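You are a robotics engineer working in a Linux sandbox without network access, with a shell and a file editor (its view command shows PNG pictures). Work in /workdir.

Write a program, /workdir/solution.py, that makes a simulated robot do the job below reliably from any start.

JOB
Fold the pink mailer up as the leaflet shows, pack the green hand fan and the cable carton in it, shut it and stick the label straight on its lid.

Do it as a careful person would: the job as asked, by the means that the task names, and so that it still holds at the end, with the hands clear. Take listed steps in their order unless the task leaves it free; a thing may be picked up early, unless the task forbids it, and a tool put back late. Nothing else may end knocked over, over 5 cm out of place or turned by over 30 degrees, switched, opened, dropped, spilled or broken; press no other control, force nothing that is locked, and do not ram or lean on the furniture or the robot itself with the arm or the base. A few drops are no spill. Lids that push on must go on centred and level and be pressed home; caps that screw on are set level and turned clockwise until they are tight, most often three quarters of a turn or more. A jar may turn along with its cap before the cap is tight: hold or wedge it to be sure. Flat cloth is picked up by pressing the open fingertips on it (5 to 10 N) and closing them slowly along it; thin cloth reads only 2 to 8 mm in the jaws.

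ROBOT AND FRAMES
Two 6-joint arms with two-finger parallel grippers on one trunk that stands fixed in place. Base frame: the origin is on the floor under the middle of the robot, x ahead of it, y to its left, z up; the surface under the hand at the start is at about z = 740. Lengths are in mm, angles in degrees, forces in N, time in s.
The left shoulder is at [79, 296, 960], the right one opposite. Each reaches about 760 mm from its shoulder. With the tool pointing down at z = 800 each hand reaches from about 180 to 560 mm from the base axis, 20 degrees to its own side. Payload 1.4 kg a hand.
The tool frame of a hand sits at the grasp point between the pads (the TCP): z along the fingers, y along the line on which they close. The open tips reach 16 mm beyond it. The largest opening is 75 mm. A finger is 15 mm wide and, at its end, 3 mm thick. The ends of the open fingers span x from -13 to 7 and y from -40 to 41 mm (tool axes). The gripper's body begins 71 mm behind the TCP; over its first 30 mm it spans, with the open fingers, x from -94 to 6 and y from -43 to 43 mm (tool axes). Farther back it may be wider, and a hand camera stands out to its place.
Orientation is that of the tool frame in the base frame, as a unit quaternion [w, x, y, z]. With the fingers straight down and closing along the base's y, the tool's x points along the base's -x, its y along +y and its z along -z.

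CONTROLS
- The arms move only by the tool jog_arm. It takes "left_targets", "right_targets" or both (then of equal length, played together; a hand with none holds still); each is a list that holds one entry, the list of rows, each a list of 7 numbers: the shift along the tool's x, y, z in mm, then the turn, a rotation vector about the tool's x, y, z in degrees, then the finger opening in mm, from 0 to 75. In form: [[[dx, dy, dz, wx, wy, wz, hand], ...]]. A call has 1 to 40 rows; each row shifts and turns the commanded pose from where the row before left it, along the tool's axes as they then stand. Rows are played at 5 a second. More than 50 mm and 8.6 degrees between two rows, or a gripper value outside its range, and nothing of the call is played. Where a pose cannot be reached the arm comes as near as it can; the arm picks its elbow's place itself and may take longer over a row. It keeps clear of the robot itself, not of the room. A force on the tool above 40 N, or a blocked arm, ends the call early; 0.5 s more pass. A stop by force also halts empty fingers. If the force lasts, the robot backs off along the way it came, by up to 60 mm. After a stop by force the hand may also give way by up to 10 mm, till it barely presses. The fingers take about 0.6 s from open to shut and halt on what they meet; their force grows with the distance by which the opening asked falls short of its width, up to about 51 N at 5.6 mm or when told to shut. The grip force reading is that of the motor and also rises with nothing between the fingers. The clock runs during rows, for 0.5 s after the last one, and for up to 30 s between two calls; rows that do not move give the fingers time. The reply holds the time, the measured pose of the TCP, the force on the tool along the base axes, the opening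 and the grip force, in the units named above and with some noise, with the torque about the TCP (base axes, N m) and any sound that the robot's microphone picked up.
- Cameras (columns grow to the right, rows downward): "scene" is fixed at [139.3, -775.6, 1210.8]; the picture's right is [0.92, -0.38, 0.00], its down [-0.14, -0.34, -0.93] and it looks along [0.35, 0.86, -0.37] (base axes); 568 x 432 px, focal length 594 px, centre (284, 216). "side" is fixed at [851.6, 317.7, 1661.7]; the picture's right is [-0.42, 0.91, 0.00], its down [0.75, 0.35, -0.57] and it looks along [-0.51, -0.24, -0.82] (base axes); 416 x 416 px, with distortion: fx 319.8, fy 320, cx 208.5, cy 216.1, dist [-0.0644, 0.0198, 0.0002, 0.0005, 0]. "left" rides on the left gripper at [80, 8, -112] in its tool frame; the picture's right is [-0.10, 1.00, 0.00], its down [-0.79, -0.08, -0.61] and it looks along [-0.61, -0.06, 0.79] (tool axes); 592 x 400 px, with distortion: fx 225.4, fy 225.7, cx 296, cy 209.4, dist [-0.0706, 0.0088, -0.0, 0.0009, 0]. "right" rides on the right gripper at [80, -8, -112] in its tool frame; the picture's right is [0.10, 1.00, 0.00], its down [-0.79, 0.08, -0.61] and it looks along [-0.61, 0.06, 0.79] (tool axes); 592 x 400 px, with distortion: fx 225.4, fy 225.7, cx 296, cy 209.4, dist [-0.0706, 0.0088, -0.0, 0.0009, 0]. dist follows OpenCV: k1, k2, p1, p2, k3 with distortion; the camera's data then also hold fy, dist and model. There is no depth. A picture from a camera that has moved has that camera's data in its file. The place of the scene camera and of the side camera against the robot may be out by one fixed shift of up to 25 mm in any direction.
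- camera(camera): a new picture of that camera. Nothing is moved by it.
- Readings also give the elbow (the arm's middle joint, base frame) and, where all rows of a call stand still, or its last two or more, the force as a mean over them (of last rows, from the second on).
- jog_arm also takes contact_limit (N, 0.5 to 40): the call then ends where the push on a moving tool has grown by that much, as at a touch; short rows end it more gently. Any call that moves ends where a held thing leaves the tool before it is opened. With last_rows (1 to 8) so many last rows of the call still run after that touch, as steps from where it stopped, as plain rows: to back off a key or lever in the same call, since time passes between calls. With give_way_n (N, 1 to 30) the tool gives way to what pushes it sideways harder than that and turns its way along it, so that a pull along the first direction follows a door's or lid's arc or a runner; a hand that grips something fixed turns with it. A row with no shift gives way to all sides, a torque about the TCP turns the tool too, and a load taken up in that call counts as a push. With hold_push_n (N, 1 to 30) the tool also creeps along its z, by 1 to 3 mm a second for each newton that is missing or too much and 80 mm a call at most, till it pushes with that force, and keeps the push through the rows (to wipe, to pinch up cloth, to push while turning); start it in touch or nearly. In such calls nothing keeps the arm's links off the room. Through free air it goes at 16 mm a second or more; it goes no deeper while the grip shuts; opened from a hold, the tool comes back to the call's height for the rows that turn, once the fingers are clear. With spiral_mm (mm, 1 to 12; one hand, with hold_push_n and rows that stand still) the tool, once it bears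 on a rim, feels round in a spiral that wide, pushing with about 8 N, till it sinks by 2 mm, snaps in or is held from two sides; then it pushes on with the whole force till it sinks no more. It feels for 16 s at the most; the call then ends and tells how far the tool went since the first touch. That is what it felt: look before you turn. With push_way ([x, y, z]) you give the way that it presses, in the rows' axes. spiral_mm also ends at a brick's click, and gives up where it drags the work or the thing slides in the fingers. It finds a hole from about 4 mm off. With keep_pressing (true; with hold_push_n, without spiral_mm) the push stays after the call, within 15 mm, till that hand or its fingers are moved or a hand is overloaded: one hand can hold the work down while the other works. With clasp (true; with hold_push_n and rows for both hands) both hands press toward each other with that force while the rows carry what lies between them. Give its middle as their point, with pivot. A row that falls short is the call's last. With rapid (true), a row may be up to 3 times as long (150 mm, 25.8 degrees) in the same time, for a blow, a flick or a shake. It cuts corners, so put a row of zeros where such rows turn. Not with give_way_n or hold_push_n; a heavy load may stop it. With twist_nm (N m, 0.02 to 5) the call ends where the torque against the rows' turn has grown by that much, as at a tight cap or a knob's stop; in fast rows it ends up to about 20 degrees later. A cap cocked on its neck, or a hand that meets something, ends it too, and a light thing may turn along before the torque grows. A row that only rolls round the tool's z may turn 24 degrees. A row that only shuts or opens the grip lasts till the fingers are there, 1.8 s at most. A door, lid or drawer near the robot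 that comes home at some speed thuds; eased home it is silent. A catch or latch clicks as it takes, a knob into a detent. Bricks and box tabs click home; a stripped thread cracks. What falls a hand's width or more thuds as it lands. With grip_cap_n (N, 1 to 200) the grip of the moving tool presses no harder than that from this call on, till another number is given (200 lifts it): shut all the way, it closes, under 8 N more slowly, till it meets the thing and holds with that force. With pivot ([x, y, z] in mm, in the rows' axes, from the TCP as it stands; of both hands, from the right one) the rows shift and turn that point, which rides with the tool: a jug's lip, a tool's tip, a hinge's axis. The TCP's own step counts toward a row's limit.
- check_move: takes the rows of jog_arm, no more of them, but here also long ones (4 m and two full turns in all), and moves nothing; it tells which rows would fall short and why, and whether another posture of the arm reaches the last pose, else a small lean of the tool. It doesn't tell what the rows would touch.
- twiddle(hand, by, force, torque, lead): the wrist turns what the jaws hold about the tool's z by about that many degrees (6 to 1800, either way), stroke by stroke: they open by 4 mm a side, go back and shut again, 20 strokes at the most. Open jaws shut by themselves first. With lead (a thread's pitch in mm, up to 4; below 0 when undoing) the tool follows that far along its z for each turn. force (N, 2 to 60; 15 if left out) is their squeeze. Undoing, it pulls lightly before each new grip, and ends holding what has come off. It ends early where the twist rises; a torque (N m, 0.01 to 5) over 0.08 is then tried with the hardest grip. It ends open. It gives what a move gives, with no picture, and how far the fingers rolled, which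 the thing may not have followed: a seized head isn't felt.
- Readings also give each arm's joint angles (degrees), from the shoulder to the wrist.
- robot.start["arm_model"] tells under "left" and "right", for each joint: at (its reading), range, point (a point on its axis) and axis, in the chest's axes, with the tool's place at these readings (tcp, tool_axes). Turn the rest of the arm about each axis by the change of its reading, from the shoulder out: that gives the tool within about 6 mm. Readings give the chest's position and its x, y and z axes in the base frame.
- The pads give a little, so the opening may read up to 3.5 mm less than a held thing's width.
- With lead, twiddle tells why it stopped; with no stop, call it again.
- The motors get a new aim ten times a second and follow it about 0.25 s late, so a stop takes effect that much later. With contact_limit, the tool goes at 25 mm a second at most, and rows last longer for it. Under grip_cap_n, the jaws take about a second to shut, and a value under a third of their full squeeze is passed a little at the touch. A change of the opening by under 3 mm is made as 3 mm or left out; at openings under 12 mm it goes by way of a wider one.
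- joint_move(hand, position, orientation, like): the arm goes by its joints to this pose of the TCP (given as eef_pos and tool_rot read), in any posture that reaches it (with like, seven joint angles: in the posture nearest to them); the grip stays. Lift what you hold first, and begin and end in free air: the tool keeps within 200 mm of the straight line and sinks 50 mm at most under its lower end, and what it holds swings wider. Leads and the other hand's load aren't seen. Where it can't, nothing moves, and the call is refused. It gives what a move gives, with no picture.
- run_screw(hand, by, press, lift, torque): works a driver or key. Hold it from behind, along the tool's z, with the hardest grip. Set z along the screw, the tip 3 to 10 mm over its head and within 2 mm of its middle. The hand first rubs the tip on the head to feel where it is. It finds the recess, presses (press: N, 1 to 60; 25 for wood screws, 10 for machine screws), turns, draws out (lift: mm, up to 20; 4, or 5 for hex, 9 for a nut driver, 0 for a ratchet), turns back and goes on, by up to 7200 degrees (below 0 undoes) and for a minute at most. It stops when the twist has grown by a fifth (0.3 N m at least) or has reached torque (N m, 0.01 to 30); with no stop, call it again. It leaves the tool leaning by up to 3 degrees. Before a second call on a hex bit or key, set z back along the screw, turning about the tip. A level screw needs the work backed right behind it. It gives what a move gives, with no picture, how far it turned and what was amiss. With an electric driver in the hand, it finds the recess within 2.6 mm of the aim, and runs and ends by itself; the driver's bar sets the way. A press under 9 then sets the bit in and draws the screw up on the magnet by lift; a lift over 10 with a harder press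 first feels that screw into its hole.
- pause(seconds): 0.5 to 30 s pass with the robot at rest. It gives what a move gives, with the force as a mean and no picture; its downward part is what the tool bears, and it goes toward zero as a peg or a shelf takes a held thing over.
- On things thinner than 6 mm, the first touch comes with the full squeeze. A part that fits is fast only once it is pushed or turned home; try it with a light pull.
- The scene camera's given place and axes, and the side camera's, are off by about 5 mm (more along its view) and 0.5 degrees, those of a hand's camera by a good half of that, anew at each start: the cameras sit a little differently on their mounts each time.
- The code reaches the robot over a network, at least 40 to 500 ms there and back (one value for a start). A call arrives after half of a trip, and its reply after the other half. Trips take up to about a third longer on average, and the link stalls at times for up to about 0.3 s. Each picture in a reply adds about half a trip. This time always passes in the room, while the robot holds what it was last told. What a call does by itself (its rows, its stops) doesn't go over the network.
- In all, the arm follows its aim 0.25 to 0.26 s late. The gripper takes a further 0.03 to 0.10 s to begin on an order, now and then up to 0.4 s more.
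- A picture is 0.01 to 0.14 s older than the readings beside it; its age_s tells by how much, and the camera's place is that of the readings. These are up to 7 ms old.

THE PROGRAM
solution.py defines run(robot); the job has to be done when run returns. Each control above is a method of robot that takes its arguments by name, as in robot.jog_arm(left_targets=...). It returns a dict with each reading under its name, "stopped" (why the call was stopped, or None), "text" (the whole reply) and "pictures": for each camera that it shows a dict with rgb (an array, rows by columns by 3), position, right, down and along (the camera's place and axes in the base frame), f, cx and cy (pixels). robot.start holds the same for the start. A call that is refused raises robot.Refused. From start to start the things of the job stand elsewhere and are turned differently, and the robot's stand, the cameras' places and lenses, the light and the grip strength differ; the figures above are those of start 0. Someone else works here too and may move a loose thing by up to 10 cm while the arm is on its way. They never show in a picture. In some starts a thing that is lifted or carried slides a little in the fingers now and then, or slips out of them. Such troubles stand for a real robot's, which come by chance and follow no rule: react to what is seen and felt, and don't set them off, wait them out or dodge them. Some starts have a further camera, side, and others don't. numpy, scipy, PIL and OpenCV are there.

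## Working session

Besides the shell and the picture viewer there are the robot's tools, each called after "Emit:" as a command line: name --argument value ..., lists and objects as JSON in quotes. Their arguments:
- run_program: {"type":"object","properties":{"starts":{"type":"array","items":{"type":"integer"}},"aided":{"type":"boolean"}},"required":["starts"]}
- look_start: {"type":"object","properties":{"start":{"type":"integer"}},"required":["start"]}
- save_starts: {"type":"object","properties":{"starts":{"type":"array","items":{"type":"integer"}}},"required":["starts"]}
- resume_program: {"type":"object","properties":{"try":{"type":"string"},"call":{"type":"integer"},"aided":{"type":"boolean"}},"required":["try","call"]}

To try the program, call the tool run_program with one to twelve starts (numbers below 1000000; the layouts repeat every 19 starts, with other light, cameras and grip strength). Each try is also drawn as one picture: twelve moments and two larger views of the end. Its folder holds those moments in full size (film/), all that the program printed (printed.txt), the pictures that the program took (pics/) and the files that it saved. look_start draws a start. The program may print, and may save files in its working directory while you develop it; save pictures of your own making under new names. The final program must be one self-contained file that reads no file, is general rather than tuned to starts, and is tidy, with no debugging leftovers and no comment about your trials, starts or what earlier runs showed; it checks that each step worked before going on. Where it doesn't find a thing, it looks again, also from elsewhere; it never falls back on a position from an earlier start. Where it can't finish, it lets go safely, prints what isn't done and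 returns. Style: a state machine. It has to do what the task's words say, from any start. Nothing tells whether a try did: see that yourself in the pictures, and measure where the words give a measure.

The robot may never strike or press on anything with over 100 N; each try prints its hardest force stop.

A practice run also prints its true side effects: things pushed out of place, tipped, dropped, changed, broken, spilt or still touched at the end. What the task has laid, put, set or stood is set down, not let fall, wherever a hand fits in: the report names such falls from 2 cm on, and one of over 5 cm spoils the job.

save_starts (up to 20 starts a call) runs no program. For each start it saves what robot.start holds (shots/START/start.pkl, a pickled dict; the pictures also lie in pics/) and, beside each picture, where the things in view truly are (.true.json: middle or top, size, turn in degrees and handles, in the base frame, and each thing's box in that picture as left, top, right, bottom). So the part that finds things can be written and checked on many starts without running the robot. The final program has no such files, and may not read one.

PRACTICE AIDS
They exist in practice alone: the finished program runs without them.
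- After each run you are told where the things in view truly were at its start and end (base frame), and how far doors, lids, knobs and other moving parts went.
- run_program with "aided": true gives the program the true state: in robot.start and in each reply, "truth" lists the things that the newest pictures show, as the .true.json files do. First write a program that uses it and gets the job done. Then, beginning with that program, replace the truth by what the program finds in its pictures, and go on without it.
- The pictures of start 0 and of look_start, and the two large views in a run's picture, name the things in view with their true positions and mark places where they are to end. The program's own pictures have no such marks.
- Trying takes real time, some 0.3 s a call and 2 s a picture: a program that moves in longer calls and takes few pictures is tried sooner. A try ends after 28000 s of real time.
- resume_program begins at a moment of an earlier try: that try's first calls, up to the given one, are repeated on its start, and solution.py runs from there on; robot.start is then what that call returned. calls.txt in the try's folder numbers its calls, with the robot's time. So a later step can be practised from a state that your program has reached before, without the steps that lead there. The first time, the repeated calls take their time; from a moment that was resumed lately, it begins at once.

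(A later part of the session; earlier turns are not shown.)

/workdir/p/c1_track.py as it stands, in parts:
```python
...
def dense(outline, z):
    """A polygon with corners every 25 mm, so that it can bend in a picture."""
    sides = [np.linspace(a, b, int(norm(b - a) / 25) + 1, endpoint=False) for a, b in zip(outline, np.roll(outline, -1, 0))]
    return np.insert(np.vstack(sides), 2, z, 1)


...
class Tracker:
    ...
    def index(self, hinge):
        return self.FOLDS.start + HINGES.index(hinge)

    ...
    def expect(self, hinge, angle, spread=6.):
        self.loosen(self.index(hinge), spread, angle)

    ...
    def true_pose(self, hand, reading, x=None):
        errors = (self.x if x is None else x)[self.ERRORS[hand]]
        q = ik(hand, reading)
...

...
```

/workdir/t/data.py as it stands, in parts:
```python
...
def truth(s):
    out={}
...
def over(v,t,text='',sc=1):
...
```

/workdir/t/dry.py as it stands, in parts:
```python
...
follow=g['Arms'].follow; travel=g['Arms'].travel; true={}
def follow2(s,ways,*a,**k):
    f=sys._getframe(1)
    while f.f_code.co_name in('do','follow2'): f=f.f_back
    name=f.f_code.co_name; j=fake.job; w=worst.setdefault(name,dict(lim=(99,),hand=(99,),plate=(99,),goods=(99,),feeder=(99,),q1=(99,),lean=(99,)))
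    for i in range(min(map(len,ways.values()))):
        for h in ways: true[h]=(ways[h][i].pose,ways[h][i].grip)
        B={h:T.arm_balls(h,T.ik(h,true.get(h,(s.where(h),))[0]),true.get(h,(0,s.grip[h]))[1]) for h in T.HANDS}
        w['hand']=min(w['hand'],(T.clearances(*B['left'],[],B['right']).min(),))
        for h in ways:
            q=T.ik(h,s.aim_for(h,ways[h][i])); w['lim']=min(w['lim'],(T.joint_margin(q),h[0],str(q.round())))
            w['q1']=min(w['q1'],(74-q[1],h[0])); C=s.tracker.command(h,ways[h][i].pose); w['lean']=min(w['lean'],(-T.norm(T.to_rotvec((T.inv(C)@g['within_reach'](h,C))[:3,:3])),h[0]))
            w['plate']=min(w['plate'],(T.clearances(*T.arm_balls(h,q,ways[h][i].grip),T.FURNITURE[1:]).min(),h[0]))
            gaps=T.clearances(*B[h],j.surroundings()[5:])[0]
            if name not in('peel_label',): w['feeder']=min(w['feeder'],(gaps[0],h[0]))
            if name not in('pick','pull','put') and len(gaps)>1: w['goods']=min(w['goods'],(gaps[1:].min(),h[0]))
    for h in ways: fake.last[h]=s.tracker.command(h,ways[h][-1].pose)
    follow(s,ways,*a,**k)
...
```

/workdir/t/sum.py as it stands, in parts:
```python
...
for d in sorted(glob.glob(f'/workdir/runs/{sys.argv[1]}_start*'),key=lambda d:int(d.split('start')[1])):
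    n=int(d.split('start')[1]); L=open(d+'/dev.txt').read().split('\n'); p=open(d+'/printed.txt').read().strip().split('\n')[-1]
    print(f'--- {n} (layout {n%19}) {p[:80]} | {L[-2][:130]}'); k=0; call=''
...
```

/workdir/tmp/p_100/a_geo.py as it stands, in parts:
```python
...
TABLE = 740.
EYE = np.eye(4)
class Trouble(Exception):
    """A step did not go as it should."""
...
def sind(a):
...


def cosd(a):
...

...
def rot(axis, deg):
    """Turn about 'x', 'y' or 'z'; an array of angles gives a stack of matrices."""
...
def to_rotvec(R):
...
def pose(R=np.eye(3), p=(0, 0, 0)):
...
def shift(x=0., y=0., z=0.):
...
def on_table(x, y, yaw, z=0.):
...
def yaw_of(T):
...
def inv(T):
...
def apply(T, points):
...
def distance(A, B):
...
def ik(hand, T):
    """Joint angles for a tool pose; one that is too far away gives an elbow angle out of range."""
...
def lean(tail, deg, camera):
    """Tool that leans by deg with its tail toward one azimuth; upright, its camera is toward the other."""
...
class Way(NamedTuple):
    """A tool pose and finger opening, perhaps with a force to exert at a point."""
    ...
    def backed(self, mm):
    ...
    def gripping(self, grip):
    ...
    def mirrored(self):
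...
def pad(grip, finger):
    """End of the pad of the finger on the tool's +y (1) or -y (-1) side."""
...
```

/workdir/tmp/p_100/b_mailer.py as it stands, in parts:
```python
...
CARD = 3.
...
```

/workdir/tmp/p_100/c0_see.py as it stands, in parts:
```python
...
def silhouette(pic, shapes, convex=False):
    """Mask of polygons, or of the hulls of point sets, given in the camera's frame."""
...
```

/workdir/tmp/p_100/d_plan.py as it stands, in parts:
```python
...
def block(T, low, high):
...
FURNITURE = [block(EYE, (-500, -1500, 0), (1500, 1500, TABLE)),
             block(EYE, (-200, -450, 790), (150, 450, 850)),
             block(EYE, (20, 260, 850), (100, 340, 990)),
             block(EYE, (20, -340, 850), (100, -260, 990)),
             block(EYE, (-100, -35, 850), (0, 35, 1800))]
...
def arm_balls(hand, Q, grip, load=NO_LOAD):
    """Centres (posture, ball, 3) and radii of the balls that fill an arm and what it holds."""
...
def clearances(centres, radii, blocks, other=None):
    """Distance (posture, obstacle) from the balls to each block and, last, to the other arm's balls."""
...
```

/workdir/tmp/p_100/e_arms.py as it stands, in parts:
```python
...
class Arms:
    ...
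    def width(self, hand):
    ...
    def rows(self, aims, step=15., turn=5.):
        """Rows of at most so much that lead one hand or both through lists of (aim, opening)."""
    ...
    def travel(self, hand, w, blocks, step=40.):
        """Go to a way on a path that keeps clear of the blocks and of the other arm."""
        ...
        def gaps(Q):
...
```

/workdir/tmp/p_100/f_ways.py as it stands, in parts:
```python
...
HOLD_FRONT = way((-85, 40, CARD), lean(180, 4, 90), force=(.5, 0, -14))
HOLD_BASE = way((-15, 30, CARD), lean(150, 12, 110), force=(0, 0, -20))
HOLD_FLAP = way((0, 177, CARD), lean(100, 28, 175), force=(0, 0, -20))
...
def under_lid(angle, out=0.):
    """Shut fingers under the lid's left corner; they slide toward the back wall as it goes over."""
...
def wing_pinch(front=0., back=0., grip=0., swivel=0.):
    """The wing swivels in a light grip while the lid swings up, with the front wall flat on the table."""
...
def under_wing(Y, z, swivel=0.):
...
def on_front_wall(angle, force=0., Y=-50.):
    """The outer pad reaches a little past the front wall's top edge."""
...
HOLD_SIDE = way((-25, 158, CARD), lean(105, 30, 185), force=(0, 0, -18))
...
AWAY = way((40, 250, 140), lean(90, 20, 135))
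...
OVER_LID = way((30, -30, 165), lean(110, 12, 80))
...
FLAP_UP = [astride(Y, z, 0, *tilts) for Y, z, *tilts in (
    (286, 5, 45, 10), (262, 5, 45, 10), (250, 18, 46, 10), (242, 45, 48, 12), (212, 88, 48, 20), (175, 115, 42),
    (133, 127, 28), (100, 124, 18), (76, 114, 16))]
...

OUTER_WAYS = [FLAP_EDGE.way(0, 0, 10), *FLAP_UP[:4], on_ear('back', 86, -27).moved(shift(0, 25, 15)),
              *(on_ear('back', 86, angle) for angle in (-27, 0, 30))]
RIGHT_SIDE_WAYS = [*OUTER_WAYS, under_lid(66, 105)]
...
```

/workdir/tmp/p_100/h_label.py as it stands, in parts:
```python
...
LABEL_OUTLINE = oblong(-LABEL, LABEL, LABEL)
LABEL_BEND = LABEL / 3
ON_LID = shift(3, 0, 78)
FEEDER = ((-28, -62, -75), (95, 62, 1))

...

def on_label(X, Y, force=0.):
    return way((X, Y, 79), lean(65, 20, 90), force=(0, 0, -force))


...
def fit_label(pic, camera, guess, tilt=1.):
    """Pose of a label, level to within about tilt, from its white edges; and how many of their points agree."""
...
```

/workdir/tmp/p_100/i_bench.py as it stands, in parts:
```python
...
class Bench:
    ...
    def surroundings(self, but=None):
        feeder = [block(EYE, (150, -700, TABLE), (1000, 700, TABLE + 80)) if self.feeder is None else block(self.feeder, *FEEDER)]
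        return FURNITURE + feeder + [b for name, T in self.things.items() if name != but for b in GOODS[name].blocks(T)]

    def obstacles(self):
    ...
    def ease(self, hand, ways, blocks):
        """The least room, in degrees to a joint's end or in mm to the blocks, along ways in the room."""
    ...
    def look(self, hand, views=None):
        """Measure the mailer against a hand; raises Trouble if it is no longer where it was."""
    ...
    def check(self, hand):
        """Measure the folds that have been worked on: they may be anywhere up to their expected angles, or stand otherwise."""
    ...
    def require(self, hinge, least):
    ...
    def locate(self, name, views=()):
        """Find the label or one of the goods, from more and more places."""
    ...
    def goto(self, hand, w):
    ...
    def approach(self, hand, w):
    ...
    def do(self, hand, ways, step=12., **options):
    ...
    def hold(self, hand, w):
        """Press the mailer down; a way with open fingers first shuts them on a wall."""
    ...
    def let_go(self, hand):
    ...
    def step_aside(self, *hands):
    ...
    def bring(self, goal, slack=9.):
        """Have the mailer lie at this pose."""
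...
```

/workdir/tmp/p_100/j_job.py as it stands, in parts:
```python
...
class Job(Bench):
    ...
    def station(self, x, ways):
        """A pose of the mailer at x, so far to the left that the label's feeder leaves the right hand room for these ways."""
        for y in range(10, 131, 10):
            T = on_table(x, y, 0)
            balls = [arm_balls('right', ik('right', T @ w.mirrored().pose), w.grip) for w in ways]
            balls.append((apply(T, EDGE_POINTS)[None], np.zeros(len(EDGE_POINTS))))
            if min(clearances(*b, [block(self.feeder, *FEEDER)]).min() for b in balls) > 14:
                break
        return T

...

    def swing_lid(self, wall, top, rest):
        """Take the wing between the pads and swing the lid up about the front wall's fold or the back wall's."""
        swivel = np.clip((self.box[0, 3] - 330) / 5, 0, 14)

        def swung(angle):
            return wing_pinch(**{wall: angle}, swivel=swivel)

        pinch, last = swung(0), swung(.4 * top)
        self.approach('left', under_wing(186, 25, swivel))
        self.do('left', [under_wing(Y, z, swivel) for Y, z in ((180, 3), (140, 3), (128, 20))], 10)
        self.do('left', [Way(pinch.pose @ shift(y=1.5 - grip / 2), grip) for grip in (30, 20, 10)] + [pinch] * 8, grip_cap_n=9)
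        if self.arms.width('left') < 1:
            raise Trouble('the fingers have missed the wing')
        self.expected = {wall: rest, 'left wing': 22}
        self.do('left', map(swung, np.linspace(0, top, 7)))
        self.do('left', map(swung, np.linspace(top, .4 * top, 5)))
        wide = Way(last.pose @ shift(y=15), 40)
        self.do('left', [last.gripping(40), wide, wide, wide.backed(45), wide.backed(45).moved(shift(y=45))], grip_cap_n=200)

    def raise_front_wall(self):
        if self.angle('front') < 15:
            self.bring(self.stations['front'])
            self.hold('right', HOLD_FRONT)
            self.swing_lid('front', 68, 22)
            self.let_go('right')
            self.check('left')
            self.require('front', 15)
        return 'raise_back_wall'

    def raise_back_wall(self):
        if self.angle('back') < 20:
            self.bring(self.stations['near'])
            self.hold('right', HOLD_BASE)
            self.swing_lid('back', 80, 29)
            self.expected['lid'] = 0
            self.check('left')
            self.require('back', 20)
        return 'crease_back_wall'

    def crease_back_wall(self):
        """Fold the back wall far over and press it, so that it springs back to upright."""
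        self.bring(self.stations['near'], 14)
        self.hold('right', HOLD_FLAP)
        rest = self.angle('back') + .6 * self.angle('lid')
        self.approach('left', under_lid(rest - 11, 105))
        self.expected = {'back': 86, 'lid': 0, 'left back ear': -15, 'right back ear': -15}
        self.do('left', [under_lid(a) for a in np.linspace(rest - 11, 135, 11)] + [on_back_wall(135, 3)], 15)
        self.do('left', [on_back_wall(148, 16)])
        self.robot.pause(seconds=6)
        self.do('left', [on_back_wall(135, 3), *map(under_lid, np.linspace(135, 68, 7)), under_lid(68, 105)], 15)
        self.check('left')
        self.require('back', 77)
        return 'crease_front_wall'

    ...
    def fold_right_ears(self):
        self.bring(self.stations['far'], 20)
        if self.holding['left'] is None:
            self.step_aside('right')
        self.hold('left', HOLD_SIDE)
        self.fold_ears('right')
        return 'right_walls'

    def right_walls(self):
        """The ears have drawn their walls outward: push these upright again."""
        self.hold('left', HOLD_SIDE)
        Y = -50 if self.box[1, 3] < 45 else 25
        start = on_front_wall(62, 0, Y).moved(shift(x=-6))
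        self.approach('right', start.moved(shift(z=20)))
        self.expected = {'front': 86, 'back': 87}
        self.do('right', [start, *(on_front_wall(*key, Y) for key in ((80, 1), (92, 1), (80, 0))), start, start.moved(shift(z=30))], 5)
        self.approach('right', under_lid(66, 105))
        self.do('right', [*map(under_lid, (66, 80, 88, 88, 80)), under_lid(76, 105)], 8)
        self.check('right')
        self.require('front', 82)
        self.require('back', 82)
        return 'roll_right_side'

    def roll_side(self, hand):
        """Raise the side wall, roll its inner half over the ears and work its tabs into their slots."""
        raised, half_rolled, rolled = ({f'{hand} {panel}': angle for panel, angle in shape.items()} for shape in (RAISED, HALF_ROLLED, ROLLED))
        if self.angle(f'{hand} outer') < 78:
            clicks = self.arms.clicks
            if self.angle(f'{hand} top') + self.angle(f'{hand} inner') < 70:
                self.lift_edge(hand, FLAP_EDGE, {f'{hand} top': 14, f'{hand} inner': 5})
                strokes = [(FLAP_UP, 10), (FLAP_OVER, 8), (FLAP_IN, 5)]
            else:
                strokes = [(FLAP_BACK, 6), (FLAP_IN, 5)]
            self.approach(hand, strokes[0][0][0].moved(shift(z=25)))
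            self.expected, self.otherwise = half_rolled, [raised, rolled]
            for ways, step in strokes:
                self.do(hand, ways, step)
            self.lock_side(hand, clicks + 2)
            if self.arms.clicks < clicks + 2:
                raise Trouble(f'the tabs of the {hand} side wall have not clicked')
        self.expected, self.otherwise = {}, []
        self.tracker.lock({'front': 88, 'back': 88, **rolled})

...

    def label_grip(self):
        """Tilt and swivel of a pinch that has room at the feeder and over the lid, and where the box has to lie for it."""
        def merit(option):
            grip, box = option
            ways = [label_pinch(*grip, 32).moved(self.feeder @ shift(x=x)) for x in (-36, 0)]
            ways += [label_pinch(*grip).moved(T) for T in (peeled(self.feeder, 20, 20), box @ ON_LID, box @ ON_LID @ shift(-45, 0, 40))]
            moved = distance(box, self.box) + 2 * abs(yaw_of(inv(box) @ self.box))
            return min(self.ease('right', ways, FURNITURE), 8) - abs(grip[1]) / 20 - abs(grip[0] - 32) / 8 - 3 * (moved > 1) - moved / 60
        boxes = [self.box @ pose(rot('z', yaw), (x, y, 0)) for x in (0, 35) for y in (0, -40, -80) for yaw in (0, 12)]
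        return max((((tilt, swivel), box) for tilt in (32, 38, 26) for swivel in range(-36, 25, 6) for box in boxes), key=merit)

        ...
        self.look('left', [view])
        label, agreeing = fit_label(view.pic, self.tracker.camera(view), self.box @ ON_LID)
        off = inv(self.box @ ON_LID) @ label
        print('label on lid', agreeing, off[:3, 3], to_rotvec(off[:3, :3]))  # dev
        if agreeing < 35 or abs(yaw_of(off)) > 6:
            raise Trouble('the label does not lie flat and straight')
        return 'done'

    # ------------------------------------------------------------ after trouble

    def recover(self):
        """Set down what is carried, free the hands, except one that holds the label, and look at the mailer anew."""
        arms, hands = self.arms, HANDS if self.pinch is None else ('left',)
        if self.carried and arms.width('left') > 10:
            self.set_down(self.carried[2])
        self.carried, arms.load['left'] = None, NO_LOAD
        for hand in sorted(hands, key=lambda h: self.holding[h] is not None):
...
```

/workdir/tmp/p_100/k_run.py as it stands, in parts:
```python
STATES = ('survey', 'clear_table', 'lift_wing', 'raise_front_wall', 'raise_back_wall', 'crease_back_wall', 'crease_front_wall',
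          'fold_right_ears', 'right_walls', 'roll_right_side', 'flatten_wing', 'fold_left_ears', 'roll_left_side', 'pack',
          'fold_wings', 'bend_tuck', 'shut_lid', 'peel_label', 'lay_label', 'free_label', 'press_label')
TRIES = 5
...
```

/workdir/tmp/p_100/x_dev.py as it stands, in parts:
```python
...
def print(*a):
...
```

```bash
cd /workdir; cp -r p tmp/p_101; python3 - <<'E'
import re
def sub(f,a,b,n=1):
    s=open(f).read(); assert s.count(a)>=1,(f,a); assert n==0 or s.count(a)==n,(f,a,s.count(a)); open(f,'w').write(s.replace(a,b))
J='p/j_job.py'
# 1 walls
s=open(J).read(); a=s.index("    def right_walls(self):"); b=s.index("    def roll_side(self, hand):")
s=s[:a]+'''    def straighten_front_wall(self):
        """The ears have drawn their walls outward: push these upright again."""
        self.hold('left', HOLD_SIDE)
        Y = -50 if self.box[1, 3] < 45 else 25
        start = on_front_wall(62, 0, Y).moved(shift(x=-6))
        self.approach('right', start.moved(shift(z=20)))
        self.expected = {'front': 86}
        self.do('right', [start, *(on_front_wall(*key, Y) for key in ((80, 1), (92, 1), (80, 0))), start, start.moved(shift(z=30))], 5)
        self.check('right')
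        self.require('front', 80)
        return 'straighten_back_wall'

    def straighten_back_wall(self):
        self.hold('left', HOLD_SIDE)
        self.approach('right', under_lid(66, 105))
        self.expected = {'back': 87}
        self.do('right', [*map(under_lid, (66, 80, 88, 88, 80)), under_lid(76, 105)], 8)
        self.check('right')
        self.require('back', 80)
        return 'roll_right_side'

'''+s[b:]
s=s.replace("return 'right_walls'","return 'straighten_front_wall'")
# 2 back wall
a=s.index("    def swing_lid(self"); b=s.index("    def crease_back_wall(self):")
s=s[:a]+'''    def swing_lid(self, wall, top, rest):
        """Take the wing between the pads and swing the lid up about the front wall's fold or the back wall's, and part way back."""
        swivel = np.clip((self.box[0, 3] - 330) / 5, 0, 14)

        def swung(angle):
            return wing_pinch(**{wall: angle}, swivel=swivel)

        pinch = swung(0)
        self.approach('left', under_wing(186, 25, swivel))
        self.do('left', [under_wing(Y, z, swivel) for Y, z in ((180, 3), (140, 3), (128, 20))], 10)
        self.do('left', [Way(pinch.pose @ shift(y=1.5 - grip / 2), grip) for grip in (30, 20, 10)] + [pinch] * 8, grip_cap_n=9)
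        if self.arms.width('left') < 1:
            raise Trouble('the fingers have missed the wing')
        self.expected = {wall: rest, 'left wing': 22}
        self.do('left', map(swung, np.linspace(0, top, 7)))
        self.do('left', map(swung, np.linspace(top, .4 * top, 5)))

    def release_wing(self):
        last = Way(inv(self.box) @ self.tracker.true_pose('left', self.arms.aim['left']))
        wide = Way(last.pose @ shift(y=15), 40)
        self.do('left', [last.gripping(40), wide, wide, wide.backed(45), wide.backed(45).moved(shift(y=45))], grip_cap_n=200)

    def raise_front_wall(self):
        if self.angle('front') < 15:
            self.bring(self.stations['front'])
            self.hold('right', HOLD_FRONT)
            self.swing_lid('front', 68, 22)
            self.release_wing()
            self.let_go('right')
            self.check('left')
            self.require('front', 15)
        return 'raise_back_wall'

    def raise_back_wall(self):
        """The right hand changes its place while the left still bears the lid, whose weight could tip the blank over."""
        if self.angle('back') < 20:
            self.bring(self.stations['near'])
            self.hold('right', HOLD_BASE)
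            self.swing_lid('back', 86, 31)
            for hinge, angle in (('back', 34), ('left wing', 45)):
                self.tracker.expect(hinge, angle)
            self.hold('right', HOLD_FLAP)
            self.release_wing()
            self.expected['lid'] = 0
            self.check('left')
            self.require('back', 20)
        return 'crease_back_wall'

'''+s[b:]
# 3-5 label
a=s.index("    def label_grip(self):"); b=s.index("    # ------------------------------------------------------------ after trouble")
s=s[:a]+'''    def choose_pinch(self):
        """A pinch that has room at the feeder and over the lid, and where the box has to lie for it."""
        def at_feeder(pinch):
            ways = [pinch.way(32).moved(shift(x=x)) for x in (-50, 0)] + [pinch.way(0, 20, 20), pinch.way(0, 0, 75)]
            room = self.ease('right', [w.moved(self.feeder) for w in ways], FURNITURE)
            return min(room, 9) - abs(pinch.swivel) / 20 - abs(pinch.tilt - 32) / 8 - (pinch.corner < 0)

        def over_lid(pinch, box):
            ways = [pinch.way().moved(box @ ON_LID @ shift(x, 0, z)) for x, z in ((0, 0), (0, 70), (-45, 35))]
            moved = distance(box, self.box) + 2 * abs(yaw_of(inv(box) @ self.box))
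            return min(self.ease('right', ways, FURNITURE), 8) - 2 * (moved > 1) - moved / 60

        pinches = [Pinch(tilt, swivel, corner) for tilt in (32, 38, 26) for swivel in range(-36, 25, 6) for corner in (1, -1)]
        merits = {pinch: at_feeder(pinch) for pinch in pinches}
        far = self.stations['far']
        boxes = [self.box] + [far @ pose(rot('z', yaw), (x, y, 0)) for x in (0, 30) for y in (0, -40, -80) for yaw in (0, 12, 20)]
        options = [(pinch, box) for pinch in pinches if merits[pinch] > max(merits.values()) - 8 for box in boxes]
        return max(options, key=lambda option: merits[option[0]] + over_lid(*option))

    def peel_label(self):
        """Take the label by a corner of its free end and roll that corner up, so that it peels off its backing."""
        arms = self.arms
        pinch, box = self.choose_pinch()
        print('grip', tuple(pinch), box[:2, 3], round(yaw_of(box)))  # dev
        self.bring(box)
        self.step_aside('right', 'left')
        self.look('right')
        arms.travel('right', pinch.way(32).moved(self.feeder @ shift(x=-50)), self.obstacles())
        view = self.view('right')
        label, agreeing = fit_label(view.pic, self.tracker.camera(view), self.feeder)
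        print('label', agreeing, (inv(self.feeder) @ label)[:3, 3], to_rotvec((inv(self.feeder) @ label)[:3, :3]))  # dev
        if agreeing < 35:
            self.feeder = self.locate('label')
            raise Trouble('the label has moved')
        self.feeder = label
        arms.follow({'right': [pinch.way(32).moved(label @ shift(x=x)) for x in (-44, -30, 3)]}, 8)
        arms.follow({'right': [pinch.way(width).moved(label) for width in [22, 12] + [0] * 6]}, 8, grip_cap_n=200)
        arms.follow({'right': [pinch.way(0, *key).moved(label) for key in ((10, 0), (10, 0), (20, 3), (20, 3), (20, 20), (20, 20))]}, 4, 3)
        arms.follow({'right': [pinch.way(0, *key).moved(label) for key in ((10, 50), (0, 75))]}, 8, 3)
        self.pinch = pinch
        return 'lay_label'

    def lay_label(self):
        """Hold the label over the lid, set it straight as the other hand's camera sees it, and lay it down."""
        if self.pinch is None:
            return 'peel_label'
        arms, pinch = self.arms, self.pinch.way()
        self.goto('left', AWAY)
        arms.travel('right', pinch.moved(shift(z=70) @ self.box @ ON_LID), self.obstacles(), 25)
        arms.follow({'right': [pinch.moved(shift(z=35) @ self.box @ ON_LID)]}, 5)
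        self.goto('left', OVER_LID)
        view = self.view('left')
        self.look('left', [view])
        camera, held = self.tracker.camera(view), self.tracker.true_pose('right', arms.aim['right']) @ inv(pinch.pose)
        if view.white[silhouette(view.pic, [apply(inv(camera) @ held, dense(LABEL_OUTLINE, 0))]) > 0].mean() < .25:
            self.pinch = None
            raise Trouble('the label is not in the hand')
        seen, agreeing = fit_label(view.pic, camera, held, 6)
        off = inv(held) @ seen if agreeing > 25 else EYE
        print('label held', agreeing, (inv(held) @ seen)[:3, 3], to_rotvec((inv(held) @ seen)[:3, :3]))  # dev
        spot = self.box @ ON_LID @ inv(pose(rot('z', yaw_of(off)), (*off[:2, 3], 0)))
        self.goto('left', AWAY)
        arms.follow({'right': [pinch.moved(shift(z=z) @ spot) for z in (35, 35, 15, 6, 0, -3, -3)]}, 5)
        return 'tack_label'

    def dab(self, *rows):
        """Press the label on at three spots in each of some rows."""
        self.goto('left', on_label(rows[0], 0).moved(shift(z=25)))
        for X in rows:
            self.do('left', [on_label(X, Y, force).moved(shift(z=z)) for Y in (0, 33, -33)
                             for z, force in ((14, 0), (0, 0), (0, 7), (0, 7), (0, 0), (14, 0))], 10)

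    def tack_label(self):
        """Press the label's far end on, and draw the fingers off its near end."""
        if self.pinch is not None:
            self.dab(33)
            self.goto('left', AWAY)
            free = Way(self.tracker.true_pose('right', self.arms.aim['right']) @ shift(y=-4 * self.pinch.corner), 10)
            self.pinch = None
            for steps in ([(0, 0, 0)] * 4, [(-15, 0, 2), (-40, 0, 8)], [(-45, 0, 35)]):
                self.arms.follow({'right': [free.moved(shift(*self.box[:3, :3] @ step)) for step in steps]}, 5)
        return 'press_label'

    def press_label(self):
        self.goto('right', AWAY)
        self.dab(0, -33)
        self.goto('left', OVER_LID)
        view = self.view('left')
        self.step_aside('left')
        self.look('left', [view])
        label, agreeing = fit_label(view.pic, self.tracker.camera(view), self.box @ ON_LID)
        off = inv(self.box @ ON_LID) @ label
        print('label on lid', agreeing, off[:3, 3], to_rotvec(off[:3, :3]))  # dev
        if agreeing < 35 or abs(yaw_of(off)) > 6:
            raise Trouble('the label does not lie flat and straight')
        return 'done'

'''+s[b:]
s=s.replace("[block(self.feeder, *FEEDER)]).min()","feeder_blocks(self.feeder)).min()")
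open(J,'w').write(s)
H='p/h_label.py'
s=open(H).read(); a=s.index("FEEDER = "); b=s.index("def on_label(")
s=s[:a]+'''

def feeder_blocks(label):
    """The feeder, and the label's free end that stands out from it."""
    return [block(label, (-28, -62, -75), (95, 62, 1)), block(label, (-54, -54, -6), (-28, 54, 4))]


class Pinch(NamedTuple):
    """The right hand's pads about the left (1) or right (-1) corner of the label's free end, which they bend up by tilt as they shut."""
    tilt: float
    swivel: float
    corner: int

    def way(self, grip=0., roll=0., lift=0.):
        """The pinch, rolled up about the inner side of that corner, and lifted."""
        bent = [-LABEL_BEND - 19 * cosd(self.tilt), 19 * sind(self.tilt)]
        x, z = np.array(bent) + np.subtract([-39, -10], bent) * grip / 32
        R = rot('y', self.tilt) @ rot('z', self.swivel * self.corner) @ rot('y', -90) @ lean(0, 0, 270)
        w = way((x, 30, z), R, grip, pad(grip, 1)).moved(shift(0, LABEL_BEND, lift) @ pose(rot('x', roll)) @ shift(y=-LABEL_BEND))
        return w if self.corner > 0 else w.mirrored()


'''+s[b:]
open(H,'w').write(s)
sub('p/i_bench.py',"""        feeder = [block(EYE, (150, -700, TABLE), (1000, 700, TABLE + 80)) if self.feeder is None else block(self.feeder, *FEEDER)]
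""","""        feeder = [block(EYE, (150, -700, TABLE), (1000, 700, TABLE + 80))] if self.feeder is None else feeder_blocks(self.feeder)
""")
sub('p/k_run.py',"""'fold_right_ears', 'right_walls', 'roll_right_side', 'flatten_wing', 'fold_left_ears', 'roll_left_side', 'pack',
          'fold_wings', 'bend_tuck', 'shut_lid', 'peel_label', 'lay_label', 'free_label', 'press_label')""","""'fold_right_ears', 'straighten_front_wall', 'straighten_back_wall', 'roll_right_side', 'flatten_wing', 'fold_left_ears',
          'roll_left_side', 'pack', 'fold_wings', 'bend_tuck', 'shut_lid', 'peel_label', 'lay_label', 'tack_label', 'press_label')""")
F='p/f_ways.py'
sub(F,"HOLD_BASE = way((-15, 30, CARD), lean(150, 12, 110), force=(0, 0, -20))","HOLD_BASE = way((15, 30, CARD), lean(160, 18, 95), force=(0, 0, -24))")
sub(F,"(286, 5, 45, 10), (262, 5, 45, 10), (250, 18, 46, 10), (242, 45, 48, 12),","(286, 3, 45, 10), (286, 3, 45, 10), (258, 3, 45, 10), (247, 17, 46, 10), (239, 44, 48, 12),")
sub(F,"*FLAP_UP[:4]","*FLAP_UP[:5]")
sub('t/dry.py',"w['feeder']=min(w['feeder'],(gaps[0],h[0]))","w['feeder']=min(w['feeder'],(gaps[:2].min(),h[0]))")
sub('t/dry.py',"len(gaps)>1: w['goods']=min(w['goods'],(gaps[1:].min(),h[0]))","len(gaps)>2: w['goods']=min(w['goods'],(gaps[2:].min(),h[0]))")
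E
grep -n "FEEDER\|label_pinch\|peeled" p/*.py; sh b.sh 'GUARD=False'; sed -n 70,100p t/dry.py; (RAND=100 python3 t/dry.py 0,1,2,3,4,5,6,7,8,9 > tmp/d1.txt 2>&1 &  RAND=100 python3 t/dry.py 10,11,12,13,14,15,16,17,18 > tmp/d2.txt 2>&1; wait); cat tmp/d1.txt tmp/d2.txt | cut -c1-200
```

```text
J.survey=survey; RAND=int(os.environ.get('RAND',0)); drag=J.drag
def drag2(s,goal):
    drag(s,goal)
    if RAND: s.tracker.x[s.tracker.BOX]+=s.rng.uniform(-1,1,3)*[8,8,3]
J.drag=drag2
for N in eval('[%s]'%sys.argv[1]):
    fake=Fake(N); worst.clear(); true.clear(); g['OUT'].clear(); print('---',N); j=g['run'](fake)
    print(' ',*[l for l in g['OUT'] if l.startswith(('park','edge','grip'))])
    for t,w in worst.items():
        bad=[f"{k} {v[0]:.0f} {' '.join(v[1:])}" for k,v in w.items() if v[0]<dict(lim=1,hand=5,plate=8,goods=6,feeder=8,q1=0,lean=-.5)[k]]
        if bad: print('  ',t,'; '.join(bad))
--- 0
done press_label t=658 0 troubles
  edge 128.0 [array([320.,  10.]), array([320.,  10.]), array([371., 130.])] park fan [230. 460.] 90 42.666 park carton [530. 460.] -120 37.1888 grip (32, 12, 1) [369.2 123.5] 3
   hold plate 8 r
   roll_side feeder 0 r
--- 1
done press_label t=657 0 troubles
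  edge 168.0 [array([320.,  10.]), array([320.,  10.]), array([371., 120.])] park carton [230. 420.] -90 38.2 park fan [530. 480.] 60 25.7288 grip (38, -6, 1) [364.5 115.5] 1
   pick q1 -3 l; lean -1 l
   put q1 -3 l; lean -1 l
   lift_edge q1 -3 l; lean -1 l
--- 2
done press_label t=661 0 troubles
  edge 116.0 [array([320.,  10.]), array([320.,  10.]), array([371.,  70.])] park fan [230. 400.] 90 43.6772 park carton [530. 400.] -120 37.1888 grip (32, 0, 1) [368.8  71. ] 2
--- 3
done press_label t=662 0 troubles
  edge 168.0 [array([320.,  10.]), array([320.,  10.]), array([371.,  80.])] park fan [510. 520.] 0 34.38 park carton [330. 520.] 30 36.6832 grip (32, 12, -1) [371.  80.] 20
--- 4
done press_label t=657 0 troubles
  edge 152.0 [array([320.,  10.]), array([320.,  10.]), array([371.,  40.])] park carton [250. 440.] -90 36.6832 park fan [530. 440.] -30 38.846 grip (32, 0, 1) [368.6  38. ] 1
--- 5
done press_label t=691 0 troubles
  edge 264.0 [array([320.,  10.]), array([374.,  10.]), array([371.,  10.])] park fan [510. 420.] 120 36.6832 park carton [350. 460.] 0 38.2 grip (32, 0, 1) [375.8   2.5] 2
--- 6
done press_label t=687 0 troubles
  edge 272.0 [array([320.,  10.]), array([382.,  10.]), array([371.,  10.])] park carton [590. 380.] 0 47.4972 park fan [430. 460.] 0 26.2344 grip (32, -12, 1) [376.9  17.9] -2
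   pull q1 -6 l
--- 7
done press_label t=662 0 troubles
  edge 68.0 [array([320.,  10.]), array([320.,  10.]), array([371.,  20.])] park fan [530. 400.] 120 19.1 park carton [230. 360.] -90 38.2 grip (32, 0, 1) [368.6  15.9] 1
--- 8
done press_label t=650 0 troubles
  edge 168.0 [array([320.,  10.]), array([320.,  10.]), array([371.,  50.])] park fan [270. 460.] 60 44.3232 park carton [550. 380.] -150 36.6832 grip (32, 0, 1) [365.  57.] 3
--- 9
done press_label t=662 0 troubles
  edge 136.0 [array([320.,  10.]), array([320.,  10.]), array([371.,  80.])] park fan [270. 480.] 60 38.3404 park carton [530. 420.] 90 40.5032 grip (32, 12, -1) [371.  80.] 20
--- 10
done press_label t=700 0 troubles
  edge 272.0 [array([320.,  10.]), array([382.,  10.]), array([371.,  10.])] park fan [530. 420.] -30 41.5144 park carton [370. 460.] 180 26.74 grip (32, -18, 1) [375.5  17.1] 1
   pull q1 -9 l
--- 11
done press_label t=656 0 troubles
  edge 172.0 [array([320.,  10.]), array([320.,  10.]), array([371.,  10.])] park fan [450. 460.] 0 42.1604 park carton [610. 400.] 60 45.84 grip (32, 0, -1) [371.  10.] 20
--- 12
done press_label t=673 0 troubles
  edge 148.0 [array([320.,  10.]), array([320.,  10.]), array([371.,  60.])] park fan [230. 400.] 90 34.38 park carton [530. 400.] 60 43.8176 grip (32, 6, -1) [371.  60.] 20
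--- 13
done press_label t=647 0 troubles
  edge 144.0 [array([320.,  10.]), array([320.,  10.]), array([371.,  20.])] park fan [530. 420.] -30 34.38 park carton [230. 360.] 90 38.3404 grip (32, 0, 1) [366.2  16.9] 0
   pick plate -9 l
   put plate 4 l
--- 14
done press_label t=656 0 troubles
  edge 116.0 [array([320.,  10.]), array([320.,  10.]), array([371.,  40.])] park fan [250. 440.] 60 42.02 park carton [510. 400.] 90 39.8572 grip (32, -6, 1) [364.7  40.1] 0
--- 15
done press_label t=665 0 troubles
  edge 220.0 [array([320.,  10.]), array([330.,  10.]), array([371.,  10.])] park carton [510. 380.] -90 38.2 park fan [350. 440.] 0 3.82 grip (32, 0, 1) [376.2  14.1] 1
   roll_side goods -5 l
--- 16
done press_label t=645 0 troubles
  edge 132.0 [array([320.,  10.]), array([320.,  10.]), array([371.,  50.])] park carton [230. 380.] -90 39.8572 park fan [550. 420.] 60 41.5144 grip (32, -12, 1) [377.8  48.8] -1
--- 17
done press_label t=678 0 troubles
  edge 232.0 [array([320.,  10.]), array([342.,  10.]), array([371., 130.])] park fan [510. 520.] 90 38.2 park carton [370. 580.] 180 42.02 grip (32, 0, 1) [371.4 137.5] -3
   lay_label q1 -0 r
   tack_label q1 -0 r
--- 18
done press_label t=649 0 troubles
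  edge 180.0 [array([320.,  10.]), array([320.,  10.]), array([371., 130.])] park fan [290. 520.] 90 36.0372 park carton [550. 460.] -150 36.6832 grip (32, 12, 1) [363.2 126.3] 1
```

```bash
cd /workdir/t; cat > fd.py <<'E'
from v import *
import glob,data as D
exec(''.join(open(f).read() for f in sorted(glob.glob('/workdir/p/[a-k]*_*.py'))))
for N in (0,1,17,18,2,3,9):
    tr=D.truth(N); F=on_table(*tr['label']['centre'][:2],tr['label']['yaw']+90,75); print(N,F[:3,3].round(),round(yaw_of(F)))
    for y in (110,130,150):
        T=on_table(371,y,0); out=[]
        for w in RIGHT_SIDE_WAYS:
            c,r=arm_balls('right',ik('right',T@w.mirrored().pose),w.grip); out.append(clearances(c,r,feeder_blocks(F))[0].round().astype(int).tolist())
        print('  ',y,out)
E
python3 fd.py
```

```text
0 [ 492. -310.  815.] -18
   110 [[44, 35], [24, 5], [24, 5], [33, 12], [36, 13], [43, 22], [87, 91], [99, 104], [88, 88], [72, 61], [106, 110]]
   130 [[62, 54], [31, 10], [31, 10], [41, 24], [47, 30], [55, 38], [104, 109], [115, 120], [103, 104], [86, 76], [120, 124]]
   150 [[80, 74], [37, 18], [37, 18], [54, 41], [62, 48], [70, 57], [120, 124], [131, 135], [120, 120], [100, 90], [134, 139]]
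1 [ 452. -356.  815.] -11
   110 [[83, 85], [15, 8], [15, 8], [40, 26], [52, 40], [62, 61], [133, 145], [145, 156], [132, 138], [97, 100], [145, 144]]
   130 [[103, 105], [35, 21], [35, 21], [52, 40], [65, 54], [81, 74], [150, 160], [161, 171], [148, 154], [113, 116], [157, 157]]
   150 [[122, 125], [47, 35], [47, 35], [65, 54], [77, 68], [97, 87], [165, 175], [179, 188], [164, 170], [130, 133], [170, 170]]
17 [ 514. -243.  815.] 0
   110 [[18, -8], [34, 10], [34, 10], [34, 10], [33, 8], [38, 13], [17, 34], [42, 55], [29, 42], [19, 25], [77, 81]]
   130 [[19, 3], [34, 10], [34, 10], [34, 10], [33, 8], [38, 13], [37, 54], [62, 70], [49, 58], [38, 38], [82, 87]]
   150 [[29, 22], [34, 10], [34, 10], [34, 12], [33, 9], [38, 16], [57, 74], [79, 87], [69, 75], [58, 53], [90, 97]]
18 [ 508. -278.  815.] -19
   110 [[37, 12], [30, 9], [30, 9], [39, 17], [42, 16], [48, 22], [52, 56], [71, 74], [59, 59], [51, 43], [87, 88]]
   130 [[47, 28], [36, 14], [36, 14], [45, 22], [48, 23], [54, 28], [72, 76], [87, 90], [79, 75], [70, 58], [96, 98]]
   150 [[61, 46], [43, 20], [43, 20], [52, 29], [55, 31], [61, 38], [91, 94], [103, 105], [95, 92], [86, 71], [108, 111]]
2 [ 503. -377.  815.] -7
   110 [[108, 109], [43, 37], [43, 37], [59, 52], [76, 68], [94, 90], [144, 149], [156, 161], [144, 148], [122, 118], [157, 162]]
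   130 [[128, 129], [54, 47], [54, 47], [76, 68], [92, 84], [112, 107], [160, 165], [173, 179], [161, 165], [138, 135], [170, 176]]
   150 [[147, 149], [69, 62], [69, 62], [93, 86], [108, 102], [130, 121], [176, 182], [191, 197], [178, 183], [155, 153], [180, 189]]
3 [ 479. -373.  815.] 36
   110 [[84, 138], [38, 44], [38, 44], [53, 68], [69, 82], [78, 100], [105, 185], [117, 198], [112, 180], [106, 143], [119, 180]]
   130 [[100, 158], [48, 61], [48, 61], [66, 82], [82, 95], [93, 114], [122, 201], [133, 215], [128, 197], [119, 161], [134, 195]]
   150 [[117, 178], [60, 76], [60, 76], [81, 97], [97, 109], [109, 127], [138, 217], [150, 233], [144, 215], [133, 179], [150, 211]]
9 [ 498. -370.  815.] 27
   110 [[102, 127], [40, 40], [40, 40], [57, 61], [73, 77], [91, 101], [108, 168], [128, 181], [125, 165], [118, 133], [123, 173]]
   130 [[119, 147], [52, 55], [52, 55], [73, 79], [89, 95], [108, 114], [128, 184], [143, 198], [143, 182], [133, 151], [138, 188]]
   150 [[137, 167], [67, 72], [67, 72], [90, 97], [105, 110], [124, 127], [147, 200], [159, 216], [158, 200], [149, 169], [154, 204]]
```

```bash
cd /workdir; grep -H "^[a-z_ ]*: " runs/097_*/dev.txt runs/100_*/dev.txt runs/092_*/dev.txt | grep -v NOTE | sed 's#runs/##; s#/dev.txt##' | cut -c1-150 | uniq -c; grep -H "NOTE" runs/09[2-9]_*/dev.txt runs/100_*/dev.txt | grep -v "click\|NOTE check" | sed 's#runs/##; s#/dev.txt##' | cut -c1-220
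```

```text
      1 097_start57:fold_right_ears: the right back ear fold stands at -15 degrees
      1 097_start57:fold_right_ears: the right arm cannot make that move
      1 097_start57:while recovering: the right arm cannot make that move
      1 097_start57:fold_right_ears: the right arm cannot make that move
      1 097_start57:while recovering: the right arm cannot make that move
      1 097_start57:fold_right_ears: the right arm cannot make that move
      1 097_start57:while recovering: the right arm cannot make that move
      1 097_start58:lift_wing: the move was stopped: out of reach
      1 097_start58:lift_wing: the move was stopped: stopped in row 9 (left hand): the force on the tool passed its limit at 40 N (the readings are from after
      1 097_start58:raise_front_wall: the move was stopped: stopped in row 8 (left hand): the force on the tool passed its limit at 40 N (the readings are fro
      1 097_start58:roll_left_side: the move was stopped: out of reach
      1 097_start58:while recovering: the move was stopped: out of reach
      1 097_start58:roll_left_side: the move was stopped: stopped in row 14 (left hand): the force on the tool passed its limit at 40 N (the readings are from
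      1 097_start58:roll_left_side: the right hand has missed the wall
      1 097_start58:while recovering: the left arm cannot reach that far
      1 097_start58:roll_left_side: the mailer has moved
      1 097_start58:while recovering: the left arm cannot reach that far
      1 097_start60:fold_right_ears: the right back ear fold stands at 1 degrees
      1 097_start60:roll_left_side: the move was stopped: out of reach
      1 097_start60:while recovering: the move was stopped: out of reach
      1 097_start60:roll_left_side: the move was stopped: out of reach
      1 097_start60:while recovering: the move was stopped: out of reach
      1 097_start60:roll_left_side: the mailer has moved
      1 097_start60:while recovering: the left arm cannot reach that far
      1 097_start60:roll_left_side: the right arm cannot reach that far
      1 097_start60:while recovering: the left arm cannot reach that far
      4 097_start61:roll_right_side: the tabs of the right side wall have not clicked
      1 097_start62:clear_table: the move was stopped: stopped in row 18 (left hand): the held thing left the tool; the commanded pose is now the measured one
      1 097_start62:shut_lid: the lid fold stands at 81 degrees
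      2 097_start62:shut_lid: the lid fold stands at 85 degrees
      4 097_start65:bend_tuck: the left arm cannot make that move
      4 097_start66:fold_left_ears: the left arm cannot make that move
      1 097_start68:fold_right_ears: the right back ear fold stands at 1 degrees
      1 097_start68:roll_left_side: the move was stopped: out of reach
      1 097_start68:while recovering: the move was stopped: out of reach
      1 097_start68:roll_left_side: the move was stopped: stopped in row 10 (left hand): the force on the tool passed its limit at 40 N (the readings are from
      1 097_start68:roll_left_side: the right hand has missed the wall
      1 097_start68:roll_left_side: the move was stopped: out of reach
      4 097_start70:roll_right_side: the tabs of the right side wall have not clicked
      1 097_start71:lift_wing: the move was stopped: out of reach
      4 097_start71:roll_right_side: the tabs of the right side wall have not clicked
      1 097_start73:fold_wings: the right wing fold stands at 49 degrees
      4 097_start73:free_label: the move was stopped: out of reach
      3 097_start74:fold_left_ears: the left arm cannot reach that far
      1 097_start74:fold_wings: the right wing fold stands at 52 degrees
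      4 097_start74:free_label: the move was stopped: out of reach
      1 100_start76:right_walls: the front fold stands at 66 degrees
      1 100_start76:right_walls: the front fold stands at 68 degrees
      1 100_start76:right_walls: the front fold stands at 67 degrees
      1 100_start76:right_walls: the front fold stands at 68 degrees
      1 100_start76:right_walls: the front fold stands at 71 degrees
      1 100_start78:roll_right_side: the tabs of the right side wall have not clicked
      5 100_start79:lay_label: the right arm cannot reach that far
      2 100_start82:crease_back_wall: the mailer has moved
      2 100_start82:crease_back_wall: the move was stopped: stopped in row 11 (left hand): the force on the tool passed its limit at 40 N (the readings are fr
      1 100_start82:crease_back_wall: the move was stopped: stopped in row 12 (left hand): the force on the tool passed its limit at 40 N (the readings are fr
      1 100_start85:free_label: the move cannot be made: right hand would fall short: row 2 (row 2: the arm would meet the other arm; short by 11.0 mm and 0.0
      1 100_start85:while recovering: the move cannot be made: right hand would fall short: row 5, 6 (row 5: the arm would meet the other arm; short by 8.0 mm
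      1 100_start85:free_label: the move cannot be made: right hand would fall short: row 1, 2, 3, 4, 5, 6, 7, 8, 9, 10 (row 1: the arm would meet the other a
      1 100_start85:while recovering: the move cannot be made: right hand would fall short: row 5, 6 (row 5: the arm would meet the other arm; short by 8.0 mm
      1 100_start85:free_label: the move has fallen short
      1 100_start85:while recovering: the move cannot be made: right hand would fall short: row 5, 6 (row 5: the arm would meet the other arm; short by 9.0 mm
      1 100_start85:free_label: the move cannot be made: right hand would fall short: row 1 (row 1: the arm would meet the other arm; short by 3.0 mm and 0.0 
      1 100_start85:while recovering: the move cannot be made: right hand would fall short: row 5, 6 (row 5: the arm would meet the other arm; short by 9.0 mm
      1 100_start85:free_label: the move cannot be made: right hand would fall short: row 1 (row 1: the arm would meet the other arm; short by 4.0 mm and 0.0 
      1 100_start85:while recovering: the move cannot be made: right hand would fall short: row 5, 6 (row 5: the arm would meet the other arm; short by 10.0 m
      1 100_start86:peel_label: the label has moved
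      4 100_start86:peel_label: the label is not to be seen
      1 100_start88:clear_table: the carton has moved
      1 100_start88:free_label: the move cannot be made: right hand would fall short: row 5, 6, 7, 8, 9, 10 (row 5: the arm would meet the other arm; short by
      2 100_start88:free_label: the move cannot be made: right hand would fall short: row 4, 5, 6, 7, 8, 9, 10 (row 4: the arm would meet the other arm; short
      2 100_start88:free_label: the move cannot be made: right hand would fall short: row 3, 4, 5, 6, 7, 8, 9, 10 (row 3: the arm would meet the other arm; sh
      2 100_start89:right_walls: the front fold stands at 78 degrees
      1 100_start89:right_walls: the front fold stands at 79 degrees
      1 100_start89:right_walls: the front fold stands at 78 degrees
      1 100_start89:right_walls: the front fold stands at 79 degrees
      1 100_start94:lift_wing: the left wing will not come up
      1 100_start94:crease_front_wall: the front fold stands at 74 degrees
      1 092_start0:fold_right_ears: the right back ear fold stands at -13 degrees
      1 092_start0:fold_right_ears: the right back ear fold stands at 60 degrees
      2 092_start0:roll_right_side: the tabs of the right side wall have not clicked
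      1 092_start0:roll_right_side: the mailer has moved
      1 092_start0:roll_right_side: the tabs of the right side wall have not clicked
      4 092_start12:stick_label: the move was stopped: out of reach
      1 092_start15:fold_wings: the right wing fold stands at 47 degrees
      1 092_start3:fold_right_ears: the right back ear fold stands at -15 degrees
      1 092_start3:fold_right_ears: the right back ear fold stands at 1 degrees
      2 092_start3:roll_right_side: the tabs of the right side wall have not clicked
      2 092_start3:roll_right_side: the mailer has moved
      1 092_start6:lift_wing: the mailer has moved
      1 092_start6:crease_back_wall: the mailer has moved
      2 092_start6:roll_right_side: the tabs of the right side wall have not clicked
      2 092_start6:roll_right_side: the mailer has moved
      2 092_start7:roll_right_side: the tabs of the right side wall have not clicked
      1 092_start7:roll_right_side: the right inner will not come up
      1 092_start7:roll_right_side: the tabs of the right side wall have not clicked
092_start12:  NOTE 347 ['right hand out of reach, approached as far as the arm can: row 11 (row 11: the arm would meet the other arm; short by 4.0 mm and 0.0 degrees)']
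092_start12:  NOTE 360 ['right hand out of reach, approached as far as the arm can: row 25 (row 25: the arm would meet the other arm; short by 8.0 mm and 2.0 degrees)']
092_start12:  NOTE 382 ['right hand out of reach, approached as far as the arm can: row 6 (row 6: the arm would meet the other arm; short by 4.0 mm and 0.0 degrees)']
092_start12:  NOTE 402 ['left hand out of reach, approached as far as the arm can: row 3 (row 3: the arm would meet the other arm; short by 24.0 mm and 2.0 degrees)']
093_start6:  NOTE 294 ["right hand out of reach, approached as far as the arm can: row 8 (row 8: the arm would meet the robot's body; short by 9.0 mm and 2.0 degrees)"]
094_start6:  NOTE 276 ['stopped in row 2 (right hand): the force on the tool passed its limit at 40 N (the readings are from after the stop); the commanded pose is now the measured one']
097_start58:  NOTE 52 ["left hand out of reach, approached as far as the arm can: row 1 (row 1: the arm would meet the robot's body; short by 3.0 mm and 0.0 degrees)"]
097_start58:  NOTE 68 ['stopped in row 9 (left hand): the force on the tool passed its limit at 40 N (the readings are from after the stop); the commanded pose is now the measured one']
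097_start58:  NOTE 100 ['stopped in row 8 (left hand): the force on the tool passed its limit at 40 N (the readings are from after the stop); the commanded pose is now the measured one']
097_start58:  NOTE 286 ["left hand out of reach, approached as far as the arm can: row 4 (row 4: the arm would meet the robot's body; short by 11.0 mm and 0.0 degrees)"]
097_start58:  NOTE 287 ['stopped in row 14 (left hand): the force on the tool passed its limit at 40 N (the readings are from after the stop); the commanded pose is now the measured one']
097_start58:  NOTE 327 ['heard: thud']
097_start60:  NOTE 283 ["left hand out of reach, approached as far as the arm can: row 4 (row 4: the arm would meet the robot's body; short by 13.0 mm and 0.0 degrees)"]
097_start60:  NOTE 284 ["left hand out of reach, approached as far as the arm can: row 4 (row 4: the arm would meet the robot's body; short by 22.0 mm and 2.0 degrees)"]
097_start60:  NOTE 289 ["left hand out of reach, approached as far as the arm can: row 4 (row 4: the arm would meet the robot's body; short by 13.0 mm and 0.0 degrees)"]
097_start60:  NOTE 290 ['stopped in row 11 (right hand): the held thing left the tool; the commanded pose is now the measured one']
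097_start62:  NOTE 29 ['stopped in row 18 (left hand): the held thing left the tool; the commanded pose is now the measured one']
097_start68:  NOTE 271 ["left hand out of reach, approached as far as the arm can: row 4 (row 4: the arm would meet the robot's body; short by 13.0 mm and 0.0 degrees)"]
097_start68:  NOTE 272 ['stopped in row 10 (left hand): the force on the tool passed its limit at 40 N (the readings are from after the stop); the commanded pose is now the measured one']
097_start68:  NOTE 278 ['stopped in row 3 (left hand): the held thing left the tool; the commanded pose is now the measured one']
097_start68:  NOTE 317 ["left hand out of reach, approached as far as the arm can: row 4 (row 4: the arm would meet the robot's body; short by 3.0 mm and 0.0 degrees)"]
097_start71:  NOTE 43 ["left hand out of reach, approached as far as the arm can: row 12 (row 12: the arm would meet the robot's body; short by 4.0 mm and 0.0 degrees)"]
097_start73:  NOTE 372 ['right hand out of reach, approached as far as the arm can: row 19 (row 19: the arm would meet the other arm; short by 5.0 mm and 0.0 degrees)']
097_start73:  NOTE 384 ['left hand out of reach, approached as far as the arm can: row 5 (row 5: the arm would meet the other arm; short by 6.0 mm and 1.0 degrees)']
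097_start73:  NOTE 396 ['left hand out of reach, approached as far as the arm can: row 6 (row 6: the arm would meet the other arm; short by 6.0 mm and 1.0 degrees)']
097_start73:  NOTE 408 ['left hand out of reach, approached as far as the arm can: row 4 (row 4: the arm would meet the other arm; short by 6.0 mm and 0.0 degrees)']
097_start74:  NOTE 441 ['right hand out of reach, approached as far as the arm can: row 17 (row 17: the arm would meet the other arm; short by 4.0 mm and 0.0 degrees)']
097_start74:  NOTE 453 ['left hand out of reach, approached as far as the arm can: row 5 (row 5: the arm would meet the other arm; short by 5.0 mm and 1.0 degrees)']
097_start74:  NOTE 465 ['left hand out of reach, approached as far as the arm can: row 4 (row 4: the arm would meet the other arm; short by 4.0 mm and 0.0 degrees)']
097_start74:  NOTE 477 ['left hand out of reach, approached as far as the arm can: row 6 (row 6: the arm would meet the other arm; short by 8.0 mm and 1.0 degrees)']
099_start61:  NOTE 214 ['stopped in row 13 (right hand): the held thing left the tool; the commanded pose is now the measured one']
099_start61:  NOTE 279 ['stopped in row 5 (left hand): the force on the tool passed its limit at 40 N (the readings are from after the stop); the commanded pose is now the measured one']
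099_start61:  NOTE 301 ['stopped in row 8 (left hand): the force on the tool passed its limit at 40 N (the readings are from after the stop); the commanded pose is now the measured one']
099_start61:  NOTE 330 ['stopped in row 4 (left hand): the force on the tool passed its limit at 40 N (the readings are from after the stop); the commanded pose is now the measured one']
099_start61:  NOTE 360 ['stopped in row 4 (left hand): the force on the tool passed its limit at 40 N (the readings are from after the stop); the commanded pose is now the measured one']
100_start82:  NOTE 175 ['stopped in row 11 (left hand): the force on the tool passed its limit at 40 N (the readings are from after the stop); the commanded pose is now the measured one']
100_start82:  NOTE 195 ['stopped in row 11 (left hand): the force on the tool passed its limit at 40 N (the readings are from after the stop); the commanded pose is now the measured one']
100_start82:  NOTE 215 ['stopped in row 12 (left hand): the force on the tool passed its limit at 40 N (the readings are from after the stop); the commanded pose is now the measured one']
100_start85:  NOTE 384 ['left hand out of reach, approached as far as the arm can: row 7 (row 7: the arm would meet the other arm; short by 4.0 mm and 0.0 degrees)']
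100_start94:  NOTE 404 ['stopped in row 1 (left hand): the held thing left the tool; the commanded pose is now the measured one']
```

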